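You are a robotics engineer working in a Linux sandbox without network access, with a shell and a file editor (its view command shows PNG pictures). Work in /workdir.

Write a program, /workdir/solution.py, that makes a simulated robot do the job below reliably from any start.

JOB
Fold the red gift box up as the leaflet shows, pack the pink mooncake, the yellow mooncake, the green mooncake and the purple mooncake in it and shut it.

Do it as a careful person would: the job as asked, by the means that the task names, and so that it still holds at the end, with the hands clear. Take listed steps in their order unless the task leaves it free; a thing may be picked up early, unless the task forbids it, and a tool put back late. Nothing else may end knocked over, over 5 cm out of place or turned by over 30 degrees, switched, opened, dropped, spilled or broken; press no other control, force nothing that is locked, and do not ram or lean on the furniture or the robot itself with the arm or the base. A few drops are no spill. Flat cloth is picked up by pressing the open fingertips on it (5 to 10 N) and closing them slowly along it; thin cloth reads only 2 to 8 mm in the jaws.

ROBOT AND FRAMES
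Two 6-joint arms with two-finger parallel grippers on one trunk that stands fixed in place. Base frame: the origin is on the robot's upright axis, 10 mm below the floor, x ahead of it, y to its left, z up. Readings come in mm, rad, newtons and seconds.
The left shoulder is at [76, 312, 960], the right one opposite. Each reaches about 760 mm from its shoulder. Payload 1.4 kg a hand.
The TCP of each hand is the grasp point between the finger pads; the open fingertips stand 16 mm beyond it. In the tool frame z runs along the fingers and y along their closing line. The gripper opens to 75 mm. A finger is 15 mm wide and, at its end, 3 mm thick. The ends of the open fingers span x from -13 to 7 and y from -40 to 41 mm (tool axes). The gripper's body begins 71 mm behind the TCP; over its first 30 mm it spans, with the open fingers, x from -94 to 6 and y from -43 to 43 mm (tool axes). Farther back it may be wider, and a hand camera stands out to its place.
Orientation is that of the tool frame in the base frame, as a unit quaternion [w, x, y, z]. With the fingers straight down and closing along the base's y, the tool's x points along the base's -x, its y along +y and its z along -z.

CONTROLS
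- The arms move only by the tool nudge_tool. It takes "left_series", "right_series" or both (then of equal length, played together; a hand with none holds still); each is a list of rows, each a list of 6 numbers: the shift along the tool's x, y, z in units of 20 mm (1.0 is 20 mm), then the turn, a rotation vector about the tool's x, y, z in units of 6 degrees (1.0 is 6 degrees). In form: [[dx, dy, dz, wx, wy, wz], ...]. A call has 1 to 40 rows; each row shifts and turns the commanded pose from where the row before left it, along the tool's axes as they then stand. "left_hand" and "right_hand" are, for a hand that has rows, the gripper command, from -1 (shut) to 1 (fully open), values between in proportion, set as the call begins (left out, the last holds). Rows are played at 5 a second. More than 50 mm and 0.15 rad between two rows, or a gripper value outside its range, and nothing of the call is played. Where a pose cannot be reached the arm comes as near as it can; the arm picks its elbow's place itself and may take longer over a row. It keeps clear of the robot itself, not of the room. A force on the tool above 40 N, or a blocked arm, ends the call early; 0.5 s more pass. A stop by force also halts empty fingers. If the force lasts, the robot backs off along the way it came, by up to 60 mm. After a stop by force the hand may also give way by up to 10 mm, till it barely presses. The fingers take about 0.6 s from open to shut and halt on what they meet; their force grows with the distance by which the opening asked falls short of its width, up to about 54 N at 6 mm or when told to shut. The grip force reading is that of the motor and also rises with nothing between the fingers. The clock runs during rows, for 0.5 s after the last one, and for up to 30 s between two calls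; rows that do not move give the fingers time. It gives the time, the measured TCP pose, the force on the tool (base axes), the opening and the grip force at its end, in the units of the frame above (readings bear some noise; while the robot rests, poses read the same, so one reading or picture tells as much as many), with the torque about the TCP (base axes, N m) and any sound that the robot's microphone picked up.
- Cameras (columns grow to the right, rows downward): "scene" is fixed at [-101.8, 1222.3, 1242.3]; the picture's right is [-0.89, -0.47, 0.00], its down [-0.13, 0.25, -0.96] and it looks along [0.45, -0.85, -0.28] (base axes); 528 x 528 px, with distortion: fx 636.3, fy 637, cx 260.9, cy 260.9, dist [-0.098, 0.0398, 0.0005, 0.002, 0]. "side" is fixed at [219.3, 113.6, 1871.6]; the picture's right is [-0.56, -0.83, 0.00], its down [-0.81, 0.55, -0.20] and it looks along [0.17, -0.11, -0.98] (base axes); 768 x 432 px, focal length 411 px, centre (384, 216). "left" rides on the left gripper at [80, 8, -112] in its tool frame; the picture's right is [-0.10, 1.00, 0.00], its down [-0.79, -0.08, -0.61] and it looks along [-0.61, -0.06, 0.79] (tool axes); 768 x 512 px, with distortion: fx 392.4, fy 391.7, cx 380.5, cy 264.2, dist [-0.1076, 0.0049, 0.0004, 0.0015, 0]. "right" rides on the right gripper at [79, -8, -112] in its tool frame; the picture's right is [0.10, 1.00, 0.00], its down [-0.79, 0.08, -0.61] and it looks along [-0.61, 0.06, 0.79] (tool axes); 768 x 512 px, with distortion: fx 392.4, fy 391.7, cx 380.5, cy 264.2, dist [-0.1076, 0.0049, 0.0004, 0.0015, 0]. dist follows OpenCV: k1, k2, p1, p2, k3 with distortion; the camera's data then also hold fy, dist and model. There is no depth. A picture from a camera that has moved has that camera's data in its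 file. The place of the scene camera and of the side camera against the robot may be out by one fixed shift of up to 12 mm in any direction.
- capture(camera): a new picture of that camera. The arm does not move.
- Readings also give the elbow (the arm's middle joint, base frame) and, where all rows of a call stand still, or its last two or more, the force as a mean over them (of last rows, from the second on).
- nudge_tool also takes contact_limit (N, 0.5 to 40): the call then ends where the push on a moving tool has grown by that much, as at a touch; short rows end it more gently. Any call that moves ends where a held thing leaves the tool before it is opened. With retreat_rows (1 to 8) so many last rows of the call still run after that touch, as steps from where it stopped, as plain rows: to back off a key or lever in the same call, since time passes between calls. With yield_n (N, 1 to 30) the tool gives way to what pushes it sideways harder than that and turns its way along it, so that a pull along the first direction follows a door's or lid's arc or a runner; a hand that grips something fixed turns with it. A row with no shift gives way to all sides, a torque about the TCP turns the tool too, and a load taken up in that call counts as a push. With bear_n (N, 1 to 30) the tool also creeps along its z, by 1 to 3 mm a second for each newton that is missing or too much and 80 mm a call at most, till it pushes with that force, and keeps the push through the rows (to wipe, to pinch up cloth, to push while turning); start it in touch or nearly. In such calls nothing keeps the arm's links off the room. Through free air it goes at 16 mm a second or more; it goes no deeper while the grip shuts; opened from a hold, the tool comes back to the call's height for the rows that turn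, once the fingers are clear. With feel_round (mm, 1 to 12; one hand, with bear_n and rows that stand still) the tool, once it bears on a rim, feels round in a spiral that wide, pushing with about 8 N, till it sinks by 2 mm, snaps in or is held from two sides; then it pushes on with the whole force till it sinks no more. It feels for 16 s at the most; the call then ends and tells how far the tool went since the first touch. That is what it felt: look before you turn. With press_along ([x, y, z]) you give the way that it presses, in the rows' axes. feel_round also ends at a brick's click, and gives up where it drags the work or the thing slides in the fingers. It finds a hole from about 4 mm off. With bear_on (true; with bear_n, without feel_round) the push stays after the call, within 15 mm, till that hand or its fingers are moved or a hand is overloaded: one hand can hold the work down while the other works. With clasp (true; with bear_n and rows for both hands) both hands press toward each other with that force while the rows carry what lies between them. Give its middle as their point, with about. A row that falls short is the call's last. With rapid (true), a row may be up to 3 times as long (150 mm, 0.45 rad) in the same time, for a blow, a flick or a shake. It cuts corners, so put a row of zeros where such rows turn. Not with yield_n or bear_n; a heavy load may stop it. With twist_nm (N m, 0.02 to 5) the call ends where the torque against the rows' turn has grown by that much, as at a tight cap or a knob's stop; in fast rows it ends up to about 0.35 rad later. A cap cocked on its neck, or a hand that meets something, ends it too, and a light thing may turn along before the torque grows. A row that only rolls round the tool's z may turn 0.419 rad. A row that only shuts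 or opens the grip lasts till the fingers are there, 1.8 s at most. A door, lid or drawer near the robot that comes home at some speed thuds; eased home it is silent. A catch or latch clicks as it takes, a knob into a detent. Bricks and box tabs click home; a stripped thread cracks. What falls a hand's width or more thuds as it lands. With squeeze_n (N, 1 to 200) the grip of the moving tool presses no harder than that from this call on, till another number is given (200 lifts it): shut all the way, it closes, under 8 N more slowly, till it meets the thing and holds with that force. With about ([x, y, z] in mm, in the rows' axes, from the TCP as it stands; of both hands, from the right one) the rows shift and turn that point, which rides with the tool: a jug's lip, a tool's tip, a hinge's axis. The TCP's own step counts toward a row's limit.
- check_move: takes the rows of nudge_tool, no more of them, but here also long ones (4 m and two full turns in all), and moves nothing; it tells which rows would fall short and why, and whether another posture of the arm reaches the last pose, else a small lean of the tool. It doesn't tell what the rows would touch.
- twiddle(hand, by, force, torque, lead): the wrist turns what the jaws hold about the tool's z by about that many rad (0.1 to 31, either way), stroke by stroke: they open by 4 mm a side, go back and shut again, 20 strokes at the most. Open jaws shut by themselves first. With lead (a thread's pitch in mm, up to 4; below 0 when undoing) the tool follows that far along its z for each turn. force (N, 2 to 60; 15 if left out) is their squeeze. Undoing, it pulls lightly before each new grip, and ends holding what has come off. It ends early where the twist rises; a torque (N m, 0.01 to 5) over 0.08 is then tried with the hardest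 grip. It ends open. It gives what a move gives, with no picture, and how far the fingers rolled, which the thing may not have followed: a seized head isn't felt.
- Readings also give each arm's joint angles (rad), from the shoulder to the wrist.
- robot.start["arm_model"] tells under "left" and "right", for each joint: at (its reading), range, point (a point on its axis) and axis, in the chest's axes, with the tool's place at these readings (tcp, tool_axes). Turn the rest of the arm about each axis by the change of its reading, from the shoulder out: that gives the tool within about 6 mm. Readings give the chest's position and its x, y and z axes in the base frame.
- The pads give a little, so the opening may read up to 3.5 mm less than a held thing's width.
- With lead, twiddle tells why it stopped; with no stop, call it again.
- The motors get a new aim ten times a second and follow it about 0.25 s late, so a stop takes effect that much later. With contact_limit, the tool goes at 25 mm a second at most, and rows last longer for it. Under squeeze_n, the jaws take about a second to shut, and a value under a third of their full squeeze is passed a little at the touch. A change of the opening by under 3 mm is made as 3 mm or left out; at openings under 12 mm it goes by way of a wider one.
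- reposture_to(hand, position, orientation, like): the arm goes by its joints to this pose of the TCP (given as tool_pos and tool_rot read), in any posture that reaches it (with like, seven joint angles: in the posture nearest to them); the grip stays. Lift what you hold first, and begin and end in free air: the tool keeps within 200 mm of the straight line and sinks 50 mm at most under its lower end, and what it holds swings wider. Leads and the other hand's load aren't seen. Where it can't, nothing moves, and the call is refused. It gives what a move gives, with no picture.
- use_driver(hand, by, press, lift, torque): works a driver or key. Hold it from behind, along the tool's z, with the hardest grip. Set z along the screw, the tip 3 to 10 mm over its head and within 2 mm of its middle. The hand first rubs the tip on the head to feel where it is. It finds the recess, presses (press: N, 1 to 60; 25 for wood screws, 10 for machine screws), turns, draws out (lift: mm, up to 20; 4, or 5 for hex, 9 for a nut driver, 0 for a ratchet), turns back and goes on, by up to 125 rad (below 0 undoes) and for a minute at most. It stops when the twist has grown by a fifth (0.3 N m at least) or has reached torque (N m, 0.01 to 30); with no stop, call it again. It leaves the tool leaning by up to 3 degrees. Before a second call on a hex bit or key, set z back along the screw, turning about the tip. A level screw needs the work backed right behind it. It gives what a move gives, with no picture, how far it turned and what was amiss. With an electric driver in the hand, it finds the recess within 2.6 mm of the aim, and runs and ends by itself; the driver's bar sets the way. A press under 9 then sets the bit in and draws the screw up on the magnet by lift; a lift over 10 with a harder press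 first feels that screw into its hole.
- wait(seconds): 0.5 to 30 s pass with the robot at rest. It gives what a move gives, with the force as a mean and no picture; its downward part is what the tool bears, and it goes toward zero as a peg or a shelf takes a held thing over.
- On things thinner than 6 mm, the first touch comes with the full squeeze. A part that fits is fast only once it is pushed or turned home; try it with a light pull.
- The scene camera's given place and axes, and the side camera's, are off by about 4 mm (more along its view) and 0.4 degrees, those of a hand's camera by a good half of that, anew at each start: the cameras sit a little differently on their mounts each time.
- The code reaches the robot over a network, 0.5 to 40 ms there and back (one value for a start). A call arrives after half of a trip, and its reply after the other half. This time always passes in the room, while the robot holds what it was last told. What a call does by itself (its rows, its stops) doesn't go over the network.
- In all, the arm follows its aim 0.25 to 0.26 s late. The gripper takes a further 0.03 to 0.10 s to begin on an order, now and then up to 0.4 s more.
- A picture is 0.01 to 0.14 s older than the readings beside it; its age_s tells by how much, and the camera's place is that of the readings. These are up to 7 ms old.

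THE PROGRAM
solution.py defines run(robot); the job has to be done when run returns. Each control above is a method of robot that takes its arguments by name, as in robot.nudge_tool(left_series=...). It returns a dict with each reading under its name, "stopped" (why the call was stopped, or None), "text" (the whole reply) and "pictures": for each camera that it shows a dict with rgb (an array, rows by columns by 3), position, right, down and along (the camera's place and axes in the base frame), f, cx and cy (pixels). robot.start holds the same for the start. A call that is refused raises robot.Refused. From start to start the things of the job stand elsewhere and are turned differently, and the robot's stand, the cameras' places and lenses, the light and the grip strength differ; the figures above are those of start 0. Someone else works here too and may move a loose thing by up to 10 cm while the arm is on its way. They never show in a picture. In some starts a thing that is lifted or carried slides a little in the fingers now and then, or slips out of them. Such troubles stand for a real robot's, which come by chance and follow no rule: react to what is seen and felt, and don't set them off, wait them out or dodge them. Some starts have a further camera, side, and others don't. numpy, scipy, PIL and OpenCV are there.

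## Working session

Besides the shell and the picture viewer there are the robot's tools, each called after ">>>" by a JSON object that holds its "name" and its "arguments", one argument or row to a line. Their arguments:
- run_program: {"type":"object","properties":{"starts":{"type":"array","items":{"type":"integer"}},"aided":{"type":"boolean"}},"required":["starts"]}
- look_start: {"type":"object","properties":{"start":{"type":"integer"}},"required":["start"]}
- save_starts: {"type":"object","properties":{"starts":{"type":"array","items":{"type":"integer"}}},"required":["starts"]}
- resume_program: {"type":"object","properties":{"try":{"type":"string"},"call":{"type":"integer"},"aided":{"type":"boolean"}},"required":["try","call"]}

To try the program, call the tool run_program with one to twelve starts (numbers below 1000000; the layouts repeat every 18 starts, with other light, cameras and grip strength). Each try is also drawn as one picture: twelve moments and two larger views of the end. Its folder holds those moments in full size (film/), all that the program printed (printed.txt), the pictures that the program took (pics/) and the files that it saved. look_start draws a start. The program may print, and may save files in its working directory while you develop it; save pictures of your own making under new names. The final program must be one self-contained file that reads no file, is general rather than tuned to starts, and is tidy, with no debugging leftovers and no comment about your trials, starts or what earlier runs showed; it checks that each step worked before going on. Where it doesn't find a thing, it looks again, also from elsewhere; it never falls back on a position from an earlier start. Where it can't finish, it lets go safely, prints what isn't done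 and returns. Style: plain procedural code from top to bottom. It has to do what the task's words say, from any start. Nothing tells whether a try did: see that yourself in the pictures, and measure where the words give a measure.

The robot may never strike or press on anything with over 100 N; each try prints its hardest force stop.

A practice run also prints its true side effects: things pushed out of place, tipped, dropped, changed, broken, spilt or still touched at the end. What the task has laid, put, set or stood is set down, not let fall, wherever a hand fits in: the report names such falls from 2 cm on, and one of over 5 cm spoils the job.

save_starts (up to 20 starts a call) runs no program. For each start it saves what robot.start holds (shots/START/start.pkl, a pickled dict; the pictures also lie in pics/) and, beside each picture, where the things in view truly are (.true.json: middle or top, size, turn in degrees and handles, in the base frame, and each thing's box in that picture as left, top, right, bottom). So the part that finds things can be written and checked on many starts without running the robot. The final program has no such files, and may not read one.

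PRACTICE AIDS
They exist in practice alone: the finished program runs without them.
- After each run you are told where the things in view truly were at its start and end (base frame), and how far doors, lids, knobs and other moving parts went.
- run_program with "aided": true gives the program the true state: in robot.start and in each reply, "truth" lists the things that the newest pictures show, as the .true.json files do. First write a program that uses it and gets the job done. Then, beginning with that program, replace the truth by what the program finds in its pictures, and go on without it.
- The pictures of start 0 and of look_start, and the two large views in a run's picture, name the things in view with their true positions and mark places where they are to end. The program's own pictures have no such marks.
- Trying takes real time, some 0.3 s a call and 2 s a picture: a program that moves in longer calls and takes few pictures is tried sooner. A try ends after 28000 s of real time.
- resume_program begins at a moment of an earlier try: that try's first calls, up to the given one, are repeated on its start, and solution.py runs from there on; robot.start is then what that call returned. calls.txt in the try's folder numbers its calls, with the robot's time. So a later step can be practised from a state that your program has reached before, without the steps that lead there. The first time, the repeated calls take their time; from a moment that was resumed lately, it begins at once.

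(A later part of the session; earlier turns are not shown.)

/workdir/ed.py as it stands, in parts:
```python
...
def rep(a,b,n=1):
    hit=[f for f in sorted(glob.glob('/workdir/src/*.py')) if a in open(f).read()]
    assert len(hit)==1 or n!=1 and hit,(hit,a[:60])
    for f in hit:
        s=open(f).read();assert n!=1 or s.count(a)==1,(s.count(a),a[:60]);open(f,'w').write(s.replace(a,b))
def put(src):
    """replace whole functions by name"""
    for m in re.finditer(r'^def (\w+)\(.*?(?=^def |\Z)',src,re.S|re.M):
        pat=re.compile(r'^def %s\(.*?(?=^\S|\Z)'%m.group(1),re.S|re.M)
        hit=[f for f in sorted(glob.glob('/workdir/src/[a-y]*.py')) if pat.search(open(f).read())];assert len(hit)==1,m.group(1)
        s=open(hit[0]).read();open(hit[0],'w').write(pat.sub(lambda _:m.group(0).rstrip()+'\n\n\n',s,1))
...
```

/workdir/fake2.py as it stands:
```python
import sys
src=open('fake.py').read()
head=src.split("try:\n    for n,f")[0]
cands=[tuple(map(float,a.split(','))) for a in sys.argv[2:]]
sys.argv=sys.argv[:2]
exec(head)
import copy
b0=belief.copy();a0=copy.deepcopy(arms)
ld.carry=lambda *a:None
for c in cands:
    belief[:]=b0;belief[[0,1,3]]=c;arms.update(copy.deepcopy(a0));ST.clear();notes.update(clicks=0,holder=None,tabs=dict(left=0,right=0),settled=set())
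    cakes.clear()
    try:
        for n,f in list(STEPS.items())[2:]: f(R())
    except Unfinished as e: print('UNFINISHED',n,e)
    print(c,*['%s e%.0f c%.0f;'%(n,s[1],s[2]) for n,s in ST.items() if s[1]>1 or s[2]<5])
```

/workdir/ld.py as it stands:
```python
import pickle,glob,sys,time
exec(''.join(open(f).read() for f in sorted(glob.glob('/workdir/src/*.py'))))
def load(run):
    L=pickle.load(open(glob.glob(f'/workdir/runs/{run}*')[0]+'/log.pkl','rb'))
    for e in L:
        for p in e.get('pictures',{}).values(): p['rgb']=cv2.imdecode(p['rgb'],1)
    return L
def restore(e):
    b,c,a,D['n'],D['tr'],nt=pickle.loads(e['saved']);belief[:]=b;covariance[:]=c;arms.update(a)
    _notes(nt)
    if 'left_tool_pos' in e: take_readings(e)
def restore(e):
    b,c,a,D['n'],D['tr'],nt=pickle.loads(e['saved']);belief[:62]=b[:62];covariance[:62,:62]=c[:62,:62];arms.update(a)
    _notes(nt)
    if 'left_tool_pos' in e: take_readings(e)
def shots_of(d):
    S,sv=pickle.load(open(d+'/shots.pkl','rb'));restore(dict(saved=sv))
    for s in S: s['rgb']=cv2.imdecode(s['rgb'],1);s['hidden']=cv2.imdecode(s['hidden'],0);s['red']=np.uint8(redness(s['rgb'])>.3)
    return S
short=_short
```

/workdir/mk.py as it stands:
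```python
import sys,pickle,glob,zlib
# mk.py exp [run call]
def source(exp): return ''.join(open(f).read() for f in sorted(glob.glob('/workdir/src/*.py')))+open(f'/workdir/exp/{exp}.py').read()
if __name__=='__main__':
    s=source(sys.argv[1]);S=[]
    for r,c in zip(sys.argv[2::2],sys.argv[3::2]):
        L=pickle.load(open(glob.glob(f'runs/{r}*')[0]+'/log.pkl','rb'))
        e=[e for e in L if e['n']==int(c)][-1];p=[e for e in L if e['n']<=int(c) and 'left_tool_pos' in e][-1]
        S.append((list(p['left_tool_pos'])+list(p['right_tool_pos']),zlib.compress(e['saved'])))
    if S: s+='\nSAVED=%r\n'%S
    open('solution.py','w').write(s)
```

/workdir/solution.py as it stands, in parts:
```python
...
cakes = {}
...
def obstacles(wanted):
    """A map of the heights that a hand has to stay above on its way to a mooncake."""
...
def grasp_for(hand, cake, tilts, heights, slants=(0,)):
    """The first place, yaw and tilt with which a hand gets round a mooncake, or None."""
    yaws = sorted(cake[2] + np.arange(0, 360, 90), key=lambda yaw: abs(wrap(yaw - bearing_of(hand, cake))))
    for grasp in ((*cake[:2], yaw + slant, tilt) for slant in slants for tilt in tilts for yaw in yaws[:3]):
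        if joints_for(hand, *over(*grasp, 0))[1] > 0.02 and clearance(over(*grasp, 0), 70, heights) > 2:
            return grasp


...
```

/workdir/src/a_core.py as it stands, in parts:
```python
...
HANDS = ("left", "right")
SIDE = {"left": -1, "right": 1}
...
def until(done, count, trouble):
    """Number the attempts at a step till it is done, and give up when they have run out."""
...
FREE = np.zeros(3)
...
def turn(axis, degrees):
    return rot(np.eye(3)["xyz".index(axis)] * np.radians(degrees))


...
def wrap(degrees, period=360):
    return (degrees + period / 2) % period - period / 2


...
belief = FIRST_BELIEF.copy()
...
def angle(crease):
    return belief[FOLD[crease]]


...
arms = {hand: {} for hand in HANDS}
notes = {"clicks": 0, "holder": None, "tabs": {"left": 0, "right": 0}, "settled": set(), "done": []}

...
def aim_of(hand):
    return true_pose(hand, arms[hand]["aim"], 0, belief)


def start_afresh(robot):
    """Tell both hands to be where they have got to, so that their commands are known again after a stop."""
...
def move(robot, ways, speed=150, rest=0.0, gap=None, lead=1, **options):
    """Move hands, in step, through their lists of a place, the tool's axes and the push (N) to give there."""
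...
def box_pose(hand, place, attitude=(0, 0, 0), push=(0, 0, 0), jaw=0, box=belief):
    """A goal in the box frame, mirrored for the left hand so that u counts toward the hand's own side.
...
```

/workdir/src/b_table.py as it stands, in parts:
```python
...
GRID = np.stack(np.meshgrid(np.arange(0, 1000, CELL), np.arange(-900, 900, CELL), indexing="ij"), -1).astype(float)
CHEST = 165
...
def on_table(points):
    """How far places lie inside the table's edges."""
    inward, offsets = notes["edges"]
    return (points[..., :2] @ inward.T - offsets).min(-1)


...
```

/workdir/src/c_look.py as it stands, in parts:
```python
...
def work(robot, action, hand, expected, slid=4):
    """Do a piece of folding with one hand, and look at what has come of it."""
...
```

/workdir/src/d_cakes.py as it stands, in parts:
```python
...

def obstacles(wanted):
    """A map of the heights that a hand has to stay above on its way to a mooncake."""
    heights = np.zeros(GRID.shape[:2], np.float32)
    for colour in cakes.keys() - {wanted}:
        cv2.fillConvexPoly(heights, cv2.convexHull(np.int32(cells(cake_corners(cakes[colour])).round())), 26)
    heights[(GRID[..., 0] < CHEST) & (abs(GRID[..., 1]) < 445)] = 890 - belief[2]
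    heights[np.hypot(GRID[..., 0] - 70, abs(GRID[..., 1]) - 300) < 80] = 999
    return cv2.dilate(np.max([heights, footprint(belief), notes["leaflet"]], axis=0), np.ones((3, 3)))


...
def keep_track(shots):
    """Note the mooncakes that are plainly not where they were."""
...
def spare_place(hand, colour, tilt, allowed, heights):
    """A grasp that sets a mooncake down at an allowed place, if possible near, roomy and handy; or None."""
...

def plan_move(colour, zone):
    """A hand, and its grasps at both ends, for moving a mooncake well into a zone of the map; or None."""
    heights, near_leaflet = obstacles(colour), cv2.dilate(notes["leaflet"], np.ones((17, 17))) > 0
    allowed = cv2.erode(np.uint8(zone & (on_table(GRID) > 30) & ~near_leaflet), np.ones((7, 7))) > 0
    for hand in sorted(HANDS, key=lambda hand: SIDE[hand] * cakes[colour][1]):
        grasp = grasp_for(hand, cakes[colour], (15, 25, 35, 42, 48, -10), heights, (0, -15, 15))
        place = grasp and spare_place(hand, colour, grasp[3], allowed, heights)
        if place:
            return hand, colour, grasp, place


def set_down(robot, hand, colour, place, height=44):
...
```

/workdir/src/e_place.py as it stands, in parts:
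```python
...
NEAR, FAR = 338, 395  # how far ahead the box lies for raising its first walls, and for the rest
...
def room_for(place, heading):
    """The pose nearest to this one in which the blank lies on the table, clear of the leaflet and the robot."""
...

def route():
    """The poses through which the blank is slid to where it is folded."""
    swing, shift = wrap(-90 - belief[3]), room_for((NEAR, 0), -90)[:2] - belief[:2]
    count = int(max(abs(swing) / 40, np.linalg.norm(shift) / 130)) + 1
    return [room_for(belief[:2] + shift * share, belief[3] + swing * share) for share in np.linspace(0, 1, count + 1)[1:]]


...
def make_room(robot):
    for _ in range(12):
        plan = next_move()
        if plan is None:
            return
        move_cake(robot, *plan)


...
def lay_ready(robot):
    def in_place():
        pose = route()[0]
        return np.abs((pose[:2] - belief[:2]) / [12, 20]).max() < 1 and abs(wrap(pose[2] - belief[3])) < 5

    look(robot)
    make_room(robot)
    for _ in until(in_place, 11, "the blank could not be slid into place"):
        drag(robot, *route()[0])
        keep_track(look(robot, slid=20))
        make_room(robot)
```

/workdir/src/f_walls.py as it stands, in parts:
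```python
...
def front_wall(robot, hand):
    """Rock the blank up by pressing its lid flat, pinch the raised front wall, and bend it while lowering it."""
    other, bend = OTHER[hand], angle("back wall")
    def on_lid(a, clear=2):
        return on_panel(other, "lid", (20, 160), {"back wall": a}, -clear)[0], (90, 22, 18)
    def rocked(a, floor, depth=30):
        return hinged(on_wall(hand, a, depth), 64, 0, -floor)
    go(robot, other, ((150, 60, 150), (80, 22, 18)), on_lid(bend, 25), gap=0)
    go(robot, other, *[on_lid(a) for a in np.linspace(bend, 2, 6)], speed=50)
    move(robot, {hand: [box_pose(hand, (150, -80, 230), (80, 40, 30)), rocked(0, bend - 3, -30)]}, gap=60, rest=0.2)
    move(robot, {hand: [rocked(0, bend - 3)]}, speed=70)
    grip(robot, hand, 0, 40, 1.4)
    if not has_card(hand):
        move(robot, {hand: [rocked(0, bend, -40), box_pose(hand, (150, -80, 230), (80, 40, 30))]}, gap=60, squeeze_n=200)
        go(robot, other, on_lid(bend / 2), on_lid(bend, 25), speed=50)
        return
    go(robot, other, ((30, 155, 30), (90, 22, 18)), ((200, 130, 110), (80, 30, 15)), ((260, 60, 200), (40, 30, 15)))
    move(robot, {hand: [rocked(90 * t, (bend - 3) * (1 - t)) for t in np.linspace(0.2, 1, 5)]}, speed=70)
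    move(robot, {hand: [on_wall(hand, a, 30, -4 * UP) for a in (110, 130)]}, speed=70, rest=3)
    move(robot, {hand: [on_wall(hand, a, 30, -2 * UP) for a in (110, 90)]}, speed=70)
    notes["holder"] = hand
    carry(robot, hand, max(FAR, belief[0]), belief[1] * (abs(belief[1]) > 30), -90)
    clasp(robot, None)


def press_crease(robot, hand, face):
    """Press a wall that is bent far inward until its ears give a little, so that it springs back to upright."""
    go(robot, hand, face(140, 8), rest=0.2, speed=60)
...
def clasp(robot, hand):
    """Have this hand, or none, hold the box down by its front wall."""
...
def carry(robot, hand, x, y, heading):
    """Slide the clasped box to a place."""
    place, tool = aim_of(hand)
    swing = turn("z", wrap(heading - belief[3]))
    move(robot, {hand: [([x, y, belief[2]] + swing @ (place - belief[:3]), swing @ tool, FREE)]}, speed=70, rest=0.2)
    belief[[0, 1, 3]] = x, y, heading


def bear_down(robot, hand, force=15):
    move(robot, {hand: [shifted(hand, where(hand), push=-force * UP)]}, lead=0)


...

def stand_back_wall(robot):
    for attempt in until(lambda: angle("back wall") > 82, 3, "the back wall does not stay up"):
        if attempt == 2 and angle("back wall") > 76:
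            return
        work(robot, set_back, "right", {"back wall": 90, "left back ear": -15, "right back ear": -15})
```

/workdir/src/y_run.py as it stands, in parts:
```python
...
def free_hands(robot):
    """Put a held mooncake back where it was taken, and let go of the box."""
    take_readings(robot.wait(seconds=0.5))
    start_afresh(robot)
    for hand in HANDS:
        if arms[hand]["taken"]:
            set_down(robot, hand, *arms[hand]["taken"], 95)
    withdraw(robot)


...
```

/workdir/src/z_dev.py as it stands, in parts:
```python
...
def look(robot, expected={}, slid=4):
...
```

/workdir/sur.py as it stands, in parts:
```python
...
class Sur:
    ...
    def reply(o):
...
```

```bash
cd /workdir && for s in 18 21 22 25 26 28 31 32; do echo == $s; awk '/STEP packing/{f=1} f' runs/085_start$s/out.txt | grep -E "[LR](IW|WT|OW)=" | sed 's/BL=[^ ]*//; s/[GPY]M=[^ ]*//g; s/[LR][BF]E=[^ ]*//g; s/[LR]LW=[^ ]*//g; s/  */ /g' | grep -v STEP | cut -c1-150; done
```

```text
== 18
END t=890 BW=91 FW=89 L=91 LIW=98 LOW=90 LWT=81 RGB=403,15,739/-88 RIW=99 ROW=90 RWT=80 TF=89 
== 21
END t=840 BW=91 FW=89 L=91 LIW=98 LOW=90 LWT=81 RGB=405,-1,751/-87 RIW=99 ROW=90 RWT=80 TF=89 
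== 22
327 lay_in r(32 30 45)e(2 -5 -3)F(2 -2 0)g48.5/3 LOW=93 
328 lay_in r(32 30 8)e(-2 0 6)F(0 -1 4)g47.8/5 LOW=90 
330 lay_in r(32 26 42)e(-1 1 -2)F(1 -1 -1)g53.8/0 LWT=84 
331 lay_in r(200 -20 120)e(1 4 3)F(-1 2 0)g53.8/0 LWT=80 
433 twist_f l(137 91 152)e(3 1 5)F(1 2 0)g40.1/0 LWT=84 
434 twist_f l(108 85 133)e(2 -2 5)F(-1 1 1)g40.1/0 LWT=80 
439 twist_f l(200 -20 180)e(3 12 0)F(0 -3 1)g25.4/0 LWT=84 
444 set_win l(150 65 122)e(3 -5 -5)F(-1 -1 0)g58.3/0 LWT=80 
460 clasp r(196 -66 158)e(-1 4 0)F(-1 -3 -1)g45.4/0 RWT=84 
466 twist_f r(134 50 156)e(0 0 -2)F(0 1 1)g40.1/0 RWT=81 
472 twist_f r(200 -20 180)e(3 12 0)F(0 -2 -1)g25.4/0 RWT=84 
477 twist_f r(77 61 211)e(2 1 2)F(0 3 0)g40.1/0 RWT=81 
488 set_win r(150 72 122)e(1 -3 -3)F(-1 -3 0)g57.8/0 ROW=93 
489 set_win r(118 72 122)e(-1 0 -3)F(2 4 -1)g57.8/0 ROW=90 
493 set_win r(220 30 150)e(-2 4 1)F(0 0 -1) ROW=93 
498 clasp l(47 -65 29)e(-3 2 0)F(2 -1 -1)g2.6/26 ROW=90 
END t=906 BW=91 FW=89 L=91 LIW=99 LOW=90 LWT=80 RGB=402,3,737/-87 RIW=99 ROW=90 RWT=81 TF=89 
== 25
419 LOOK (33 70 100 100) e(-0.7 0.6 -0.3) LWT=87-7 LIW=92+7
435 LOOK (29 73 100 100) e(-1.3 0.5 -0.3) LWT=87-7 LIW=92+7
451 LOOK (36 76 100 100) e(-1.2 0.4 -0.2) LWT=87-7 LIW=92+7
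460 lay_in l(32 28 45)e(2 -4 0)F(0 0 1)g47.7/8 ROW=93 
461 lay_in l(32 28 8)e(2 -3 5)F(0 -1 4)g47.7/7 ROW=90 
463 lay_in l(32 24 42)e(-3 1 2)F(0 0 -1)g53.8/0 ROW=93 
464 lay_in l(200 -20 120)e(0 0 5)F(0 1 0)g53.8/0 ROW=90 
469 LOOK (24 76 100 100) e(-1.3 0.4 -0.3) LWT=87-7 LIW=92+7
485 LOOK (26 76 100 100) e(-1.3 0.3 -0.3) LWT=87-7 LIW=92+7
494 LOOK (29 100 92) e(-1.1 1.0 -0.3) LWT=87-7 LIW=92+7
505 LOOK (80 100 95) e(-1.4 1.6 -0.6) L=-3+2 LWT=87-7 LIW=92+7 
515 LOOK (54 100 91) e(-1.2 1.3 -0.9) L=-4+1 LWT=87-7 LIW=92+7 
522 clasp r(196 -67 158)e(-1 4 2)F(0 -3 -1)g45.4/0 ROW=93 
527 LOOK (99 100 99) e(-2.3 -1.1 0.6) LWT=87-7 LIW=92+7
528 twist_f r(135 56 156)e(2 -1 2)F(0 0 0)g40.0/0 ROW=90 
534 twist_f r(200 -20 180)e(2 13 1)F(1 -2 -1)g24.6/0 RWT=83 
535 stand_b r(244 20 185)e(-1 -1 2)F(-1 -3 -1) RWT=80 
538 LOOK (99 100 97) e(-1.6 -1.1 0.8) L=-2+1 LWT=87-7 LIW=92+7 
549 LOOK (99 100 100) e(-0.4 -1.2 0.2) L=-6-2 TF=50+0 LWT=87-7 LIW=92+7
559 LOOK (100 100 100) e(-0.4 -1.1 0.1) L=-4-2 LWT=87-7 LIW=92+7 
567 LOOK (22 100 100 99) e(-0.5 -0.1 0.1) L=1-7 LWT=87-7 LIW=92+7
584 LOOK (34 74 100 100) e(-1.2 0.7 0.5) L=91-3 TF=89+1 LWT=87-7 LIW=92+7
END t=1023 BW=91 FW=89 L=91 LIW=92 LOW=90 LWT=87 RGB=389,-5,751/-91 RIW=99 ROW=90 RWT=80 TF=89 
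== 26
END t=911 BW=91 FW=89 L=91 LIW=98 LOW=90 LWT=81 RGB=398,14,740/-86 RIW=99 ROW=90 RWT=80 TF=89 
== 28
370 lay_in l(32 31 45)e(3 -4 -2)F(0 -1 0)g47.5/7 RWT=80 
374 lay_in l(200 -20 120)e(0 -1 1)F(-1 1 0)g53.4/0 RWT=83 
432 clasp r(196 -64 157)e(1 4 -2)F(0 -3 0)g44.5/0 RWT=80 
438 twist_f r(135 52 156)e(2 -1 -5)F(1 0 1)g40.0/0 RWT=83 
444 twist_f r(200 -20 180)e(2 12 1)F(0 -2 0)g25.4/0 RWT=80 
449 twist_f r(77 56 211)e(1 -2 0)F(1 2 0)g40.0/0 RWT=83 
END t=880 BW=91 FW=89 L=91 LIW=99 LOW=90 LWT=80 RGB=403,13,749/-89 RIW=96 ROW=90 RWT=83 TF=89 
== 31
END t=858 BW=91 FW=89 L=91 LIW=96 LOW=90 LWT=84 RGB=410,7,741/-90 RIW=96 ROW=90 RWT=83 TF=89 
== 32
448 stand_b l(245 12 185)e(-1 0 0)F(-2 -3 -2) LOW=93 
452 set_win l(150 64 122)e(3 -4 -5)F(-2 -4 0)g58.0/0 LOW=90 
END t=919 BW=91 FW=89 L=91 LIW=99 LOW=90 LWT=80 RGB=410,3,735/-90 RIW=99 ROW=90 RWT=81 TF=89 
```

```bash
cd /workdir && cat ed.py && cp -r src src_085 && python3 - <<'E'
from ed import *
rep('''    swing, shift = wrap(-90 - belief[3]), room_for((NEAR, 0), -90)[:2] - belief[:2]
''','''    x, y, heading = work_place()
    swing, shift = wrap(heading - belief[3]), (x, y) - belief[:2]
''')
rep('''def route():''','''def work_place():
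    """The pose for raising the first walls: straight ahead if there is room, else aside and turned to the robot."""
    x, y, heading = room_for((NEAR, 0), -90)
    return x, y, heading + y / 24


def route():''')
rep('''        keep_track(look(robot, slid=20))
        make_room(robot)
''','''        keep_track(look(robot, slid=20))
        make_room(robot)
    notes["place"] = np.maximum(work_place(), [FAR, -np.inf, -np.inf])
''')
rep('''    carry(robot, hand, max(FAR, belief[0]), belief[1] * (abs(belief[1]) > 30), -90)
''','''    carry(robot, hand)
''')
put('''def carry(robot, hand):
    """Slide the clasped box to the place where it is folded."""
    (place, tool), (x, y, heading) = aim_of(hand), notes["place"]
    swing = turn("z", heading - belief[3])
    move(robot, {hand: [([x, y, belief[2]] + swing @ (place - belief[:3]), swing @ tool, FREE)]}, speed=70, rest=0.2)
    belief[[0, 1, 3]] = x, y, heading


def has_strayed():
    return (np.abs(wrap(belief[[0, 1, 3]] - notes["place"])) > [30, 30, 8]).any()
''')
rep('''    notes["holder"] = hand
    if hand:
        bear_down(robot, hand)
''','''    notes["holder"] = hand
    if hand and has_strayed():
        carry(robot, hand)
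        look(robot, slid=10)
    if hand:
        bear_down(robot, hand)
''')
put('''def stand_back_wall(robot):
    for attempt in until(lambda: angle("back wall") > 82, 3, "the back wall does not stay up"):
        if attempt == 2 and angle("back wall") > 76:
            return
        if has_strayed():
            clasp(robot, "right" if wrap(belief[3] + 90) < 0 else "left")
            clasp(robot, None)
            look(robot, {"front wall": 71})
        hand = "right" if on_table(box_pose("left", (146, -66, 0))[0]) > -10 else "left"
        work(robot, set_back, hand, {"back wall": 90, "left back ear": -15, "right back ear": -15})
''')
rep('''    heights[(GRID[..., 0] < CHEST) & (abs(GRID[..., 1]) < 445)] = 890 - belief[2]
    heights[np.hypot(GRID[..., 0] - 70, abs(GRID[..., 1]) - 300) < 80] = 999
''','''    berth = notes["berth"]
    heights[(GRID[..., 0] < CHEST + berth) & (abs(GRID[..., 1]) < 435 + berth)] = 880 + berth - belief[2]
    heights[np.hypot(GRID[..., 0] - 70, abs(GRID[..., 1]) - 300) < 75 + berth] = 999
''')
rep('''"settled": set(), "done": []}''','''"settled": set(), "berth": 15, "done": []}''')
rep('''            start_afresh(robot)
            if "left the tool"''','''            start_afresh(robot)
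            notes["berth"] += 5 * ("robot's body" in reply["text"])
            if "left the tool"''')
E
python3 plan.py | cut -c1-90; sed -i 's/^ld.carry=lambda \*a:None/ld.carry=lambda *a:None;ld.has_strayed=lambda:False/' fake2.py; for k in 1 10 11 17 5 6; do python3 fake.py $k; done
```

```text
import glob,re
def rep(a,b,n=1):
    hit=[f for f in sorted(glob.glob('/workdir/src/*.py')) if a in open(f).read()]
    assert len(hit)==1 or n!=1 and hit,(hit,a[:60])
    for f in hit:
        s=open(f).read();assert n!=1 or s.count(a)==1,(s.count(a),a[:60]);open(f,'w').write(s.replace(a,b))
def put(src):
    """replace whole functions by name"""
    for m in re.finditer(r'^def (\w+)\(.*?(?=^def |\Z)',src,re.S|re.M):
        pat=re.compile(r'^def %s\(.*?(?=^\S|\Z)'%m.group(1),re.S|re.M)
        hit=[f for f in sorted(glob.glob('/workdir/src/[a-y]*.py')) if pat.search(open(f).read())];assert len(hit)==1,m.group(1)
        s=open(hit[0]).read();open(hit[0],'w').write(pat.sub(lambda _:m.group(0).rstrip()+'\n\n\n',s,1))
def drop(name):
    pat=re.compile(r'^def %s\(.*?(?=^\S|\Z)'%name,re.S|re.M)
    for f in sorted(glob.glob('/workdir/src/[a-y]*.py')):
        s=open(f).read();open(f,'w').write(pat.sub('',s,1))
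def show(*names):
    s=''.join(open(f).read() for f in sorted(glob.glob('/workdir/src/[a-y]*.py')))
    for n in names: print(re.search(r'^def %s\(.*?(?=^\S|\Z)'%n,s,re.S|re.M).group(0).rstrip())
if __name__=='__main__':
    import sys;show(*sys.argv[1:])
0 pu:l t15 y0 ye:r t42 y7 left [] 2 [350.   15.  -89.4] 1.3s
1 pu:r t15 y-9 gr:r t35 y-23 left [] 2 [ 420.  -140.   -95.8] 1.2s
2 gr:l t15 y1 pi:r t15 y-22 ye:r t25 y15 left [] 1 [335.   0. -90.] 1.0s
3 pu:l t35 y19 left [] 1 [370.   0. -90.] 0.7s
4 ye:r t15 y-44 pi:r t15 y29 left [] 1 [340.   0. -90.] 0.9s
5 ye:r t15 y-2 pu:l t35 y19 gr:l t25 y-33 left [] 3 [340.   0. -90.] 1.7s
6 gr:l t15 y-44 pu:l t25 y21 left [] 1 [340.   0. -90.] 0.9s
7 ye:r t15 y12 pu:l t15 y24 gr:l t15 y18 pi:r t15 y-1 left [] 4 [340.   0. 270.] 2.5s
8 pu:l t25 y-3 pi:r t25 y28 gr:l t42 y19 left [] 2 [340.   0. -90.] 1.4s
9 pi:r t15 y-29 left [] 1 [340.   0. -90.] 0.7s
10 gr:l t15 y12 pu:l t25 y-17 left [] 1 [340.   0. -90.] 0.9s
11 pi:r t15 y23 ye:r t15 y-44 left [] 4 [335.   0. -90.] 1.8s
12 pu:l t15 y-3 ye:r t15 y-32 pi:r t15 y16 left [] 1 [340.   0. -90.] 1.2s
13 pu:l t15 y-40 gr:l t48 y16 left [] 2 [340.   0. -90.] 1.2s
14 gr:l t15 y28 ye:r t15 y32 pu:l t48 y43 left [] 2 [340.   0. -90.] 1.5s
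15 gr:l t15 y-18 pi:r t15 y20 pu:l t15 y-13 left [] 1 [340.   0. -90.] 1.1s
16 pu:l t15 y-35 pi:r t15 y-14 gr:l t15 y-16 left [] 1 [340.   0. -90.] 1.0s
17 gr:r t25 y-17 pu:r t35 y17 left [] 3 [340.   0. -90.] 1.4s
1 total 685 s 296 calls; stand_by e7 c76; drag e10 c94; back_wall e6 c155; front_wall e10 c42; set_back e14 c157; ear e10 c28; outer_wall e4 c66; right_back_wall e2 c92; twist_flap e2 c73; set_wing e10 c121; shut_lid e6 c50;
10 total 675 s 300 calls; take_cake e0 c5; let_go e0 c2; set_back e4 c112;
11 total 690 s 306 calls; take_cake e4 c12; let_go e0 c-3; front_wall e0 c3; set_back e4 c115;
17 total 710 s 310 calls; stand_by e8 c56; let_go e0 c2; set_back e4 c112;
5 total 702 s 309 calls; stand_by e7 c55; set_down e6 c41; let_go e0 c2; front_wall e0 c1; set_back e4 c116;
6 total 653 s 291 calls; stand_by e2 c55; let_go e0 c4; front_wall e0 c-0; set_back e4 c116;Traceback (most recent call last):
  File "<stdin>", line 22, in <module>
  File "/workdir/ed.py", line 11, in put
    hit=[f for f in sorted(glob.glob('/workdir/src/[a-y]*.py')) if pat.search(open(f).read())];assert len(hit)==1,m.group(1)
                                                                                                      ^^^^^^^^^^^
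AssertionError: has_strayed
```

```bash
cd /workdir && python3 - <<'E'
from ed import *
rep('''def carry(robot, hand):''','''def has_strayed():
    return (np.abs(wrap(belief[[0, 1, 3]] - notes["place"])) > [30, 30, 8]).any()


def carry(robot, hand):''')
rep('''    notes["holder"] = hand
    if hand:
        bear_down(robot, hand)
''','''    notes["holder"] = hand
    if hand and has_strayed():
        carry(robot, hand)
        look(robot, slid=10)
    if hand:
        bear_down(robot, hand)
''')
put('''def stand_back_wall(robot):
    for attempt in until(lambda: angle("back wall") > 82, 3, "the back wall does not stay up"):
        if attempt == 2 and angle("back wall") > 76:
            return
        if has_strayed():
            clasp(robot, "left")
            clasp(robot, None)
            look(robot, {"front wall": 71})
        hand = "right" if on_table(box_pose("left", (146, -66, 0))[0]) > -10 else "left"
        work(robot, set_back, hand, {"back wall": 90, "left back ear": -15, "right back ear": -15})
''')
rep('''    heights[(GRID[..., 0] < CHEST) & (abs(GRID[..., 1]) < 445)] = 890 - belief[2]
    heights[np.hypot(GRID[..., 0] - 70, abs(GRID[..., 1]) - 300) < 80] = 999
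''','''    berth = notes["berth"]
    heights[(GRID[..., 0] < CHEST + berth) & (abs(GRID[..., 1]) < 435 + berth)] = 880 + berth - belief[2]
    heights[np.hypot(GRID[..., 0] - 70, abs(GRID[..., 1]) - 300) < 75 + berth] = 999
''')
rep('''"settled": set(), "done": []}''','''"settled": set(), "berth": 15, "done": []}''')
rep('''            start_afresh(robot)
            if "left the tool"''','''            start_afresh(robot)
            notes["berth"] += 5 * ("robot's body" in reply["text"])
            if "left the tool"''')
E
python3 plan.py | cut -c1-90 | grep -v "left \[\]"; for k in 1 10 11 17 5 6; do python3 fake.py $k; done; python3 mk.py j && python3 -c "import solution"
```

```text
1 total 683 s 296 calls; stand_by e7 c76; drag e10 c94; back_wall e6 c155; front_wall e10 c42; set_back e16 c112; ear e10 c28; outer_wall e4 c66; right_back_wall e2 c92; twist_flap e2 c73; set_wing e10 c121; shut_lid e6 c50;
UNFINISHED packing the mooncakes the yellow mooncake is out of reach
10 total 430 s 189 calls; let_go e0 c2; set_back e4 c112;
11 total 690 s 306 calls; take_cake e4 c16; let_go e0 c-3; front_wall e0 c3; set_back e4 c115;
17 total 711 s 310 calls; stand_by e8 c56; let_go e0 c2; set_back e4 c112;
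5 total 702 s 309 calls; stand_by e7 c55; set_down e6 c41; let_go e0 c2; front_wall e0 c1; set_back e4 c116;
6 total 652 s 291 calls; stand_by e2 c55; let_go e0 c4; front_wall e0 c-0; set_back e4 c116;
```

```bash
cd /workdir && python3 - <<'E'
from ld import *
L=load('085_start28')
n=[int(l.split()[0]) for l in open('runs/085_start28/out.txt') if 'STEP packing' in l][0]
restore([e for e in L if e['n']==n][-1]);print(cakes['yellow'],belief[2])
for b in (0,5,10,15):
    notes['berth']=b;h=obstacles('yellow')
    print(b,[(t,s,int(wrap(g[2]))) for t in (-10,0,15,20,25,35,42) for s in (0,-15,15) for g in [grasp_for('right',cakes['yellow'],[t],h,(s,))] if g])
E
grep -l check_move runs/*/solution.py | head; grep -h -A3 "^[0-9]* *.*check_move" runs/00*/calls.txt | head -5 | cut -c1-300
```

```text
[ 215.2 -439.9   96.6] 749.8687434555459
0 [(-10, 0, -83), (-10, -15, -8), (-10, 15, -68), (0, 0, -83), (0, -15, -8), (0, 15, -68)]
5 [(-10, 0, -83), (-10, -15, -8), (-10, 15, -68), (0, 15, 21)]
10 [(-10, 0, 6), (-10, -15, -8), (-10, 15, 21), (0, 15, 21)]
15 []
runs/002_start2/solution.py
runs/040_start2/solution.py
37 45.0 s check_move
```

```bash
cd /workdir && grep -n "check_move" runs/040_start2/solution.py | cut -c1-300; grep -ih -m6 "short\|would" runs/040_start2/out.txt runs/040_start2/printed.txt runs/002_start2/printed.txt | cut -c1-420 | head -8
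```

```text
848:    t=robot.r.check_move(right_series=rows_to('right',P))['text'];say(tag,a,b,att,'|',t.replace('\n',' ')[:170])
chest (0, -40, 20) (0, -290, 20) (0, 0, 0) | right hand would fall short: row 3 (row 3: the arm would meet the robot's body; short by 61.0 mm and 0.0 rad; no clear posture reaches the last pose from here)
chest (200, -40, 20) (200, -290, 20) (0, 0, 0) | right hand would fall short: row 3 (row 3: the arm would meet the robot's body; short by 61.0 mm and 0.0 rad; no clear posture reaches the last pose from here)
chest (0, -40, 20) (0, -290, 20) (0, 52, 0) | right hand would fall short: row 3 (row 3: the arm would meet the robot's body; short by 156.0 mm and 0.0 rad; no clear posture reaches the last pose from here)
chest (200, -40, 20) (200, -290, 20) (0, 52, 0) | right hand would fall short: row 3 (row 3: the arm would meet the robot's body; short by 156.0 mm and 0.0 rad; no clear posture reaches the last pose from here)
chest (0, -40, 20) (0, -290, 20) (0, 85, 0) | right hand would fall short: row 3 (row 3: joint 4 at its end (1 is at the shoulder); short by 212.0 mm and 0.017 rad; no clear posture reaches the last pose from here)
chest (200, -40, 20) (200, -290, 20) (0, 85, 0) | right hand would fall short: row 1, 2, 3 (row 1: joint 4 at its end (1 is at the shoulder); short by 51.0 mm and 0.314 rad; no clear posture reaches the last pose from he
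{'stopped': None, 'text': 'right hand would fall short: row 1 (row 1: joint 4 at its end (1 is at the shoulder); short by 114.0 mm and 0.0 rad; no clear posture reaches the last pose from here)', 'right hand would fall short': 'row 1 (row 1: joint 4 at its end (1 is at the shoulder); short by 114.0 mm and 0.0 rad; no clear posture reaches the last pose from here)', 'truth': [{'name': 'red gift box', 'centre': [308.0,
```

```bash
cd /workdir && python3 - <<'E'
from ed import *
rep('def obstacles(wanted):','def obstacles(wanted, berth=15):')
rep('''    berth = notes["berth"]
    heights[(GRID[..., 0] < CHEST + berth) & (abs(GRID[..., 1]) < 435 + berth)] = 880 + berth - belief[2]
''','''    berth += 3 * notes["scrapes"]
    heights[(GRID[..., 0] < CHEST + berth) & (abs(GRID[..., 1]) < 440 + berth)] = 885 + berth - belief[2]
''')
rep('"berth": 15,','"scrapes": 0,')
rep('''notes["berth"] += 5 * ("robot's body" in reply["text"])''','''notes["scrapes"] += "robot's body" in reply["text"]''')
put('''def plan_move(colour, zone):
    """A hand, and its grasps at both ends, for moving a mooncake well into a zone of the map; or None."""
    heights, near_leaflet = obstacles(colour), cv2.dilate(notes["leaflet"], np.ones((17, 17))) > 0
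    allowed = cv2.erode(np.uint8(zone & (on_table(GRID) > 30) & ~near_leaflet), np.ones((7, 7))) > 0
    for berth in (15, 5, 0):
        for hand in sorted(HANDS, key=lambda hand: SIDE[hand] * cakes[colour][1]):
            grasp = grasp_for(hand, cakes[colour], (15, 25, 35, 42, 48, -10, -20), obstacles(colour, berth), (0, -15, 15))
            place = grasp and spare_place(hand, colour, grasp[3], allowed, heights)
            if place:
                return hand, colour, grasp, place
''')
E
python3 plan.py | cut -c1-90 | grep -v "left \[\]"; for k in 0 1 2 3 4 7 8 9 10 12 13 14 15 16; do python3 fake.py $k | cut -c1-60; done; python3 mk.py j && python3 -c "import solution"
```

```text
0 total 666 s 296 calls; set_back e4 c108;
1 total 683 s 296 calls; stand_by e7 c76; drag e10 c94; back
2 total 672 s 299 calls; let_go e0 c-3; front_wall e0 c3; se
3 total 656 s 292 calls; stand_by e6 c55; set_back e4 c115;
4 total 676 s 300 calls; take_cake e2 c151; set_down e6 c153
7 total 722 s 322 calls; stand_by e2 c56; let_go e0 c2; set_
8 total 686 s 304 calls; stand_by e6 c56; take_cake e2 c138;
9 total 634 s 283 calls; let_go e0 c2; front_wall e0 c0; set
10 total 675 s 300 calls; let_go e0 c2; set_back e4 c112;
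12 total 668 s 299 calls; let_go e0 c2; set_back e4 c111;
13 total 669 s 296 calls; stand_by e7 c55; let_go e0 c4; fro
14 total 686 s 304 calls; stand_by e3 c55; let_go e0 c2; fro
15 total 672 s 299 calls; take_cake e4 c99; let_go e0 c4; fr
16 total 670 s 299 calls; let_go e0 c2; set_back e4 c113;
```

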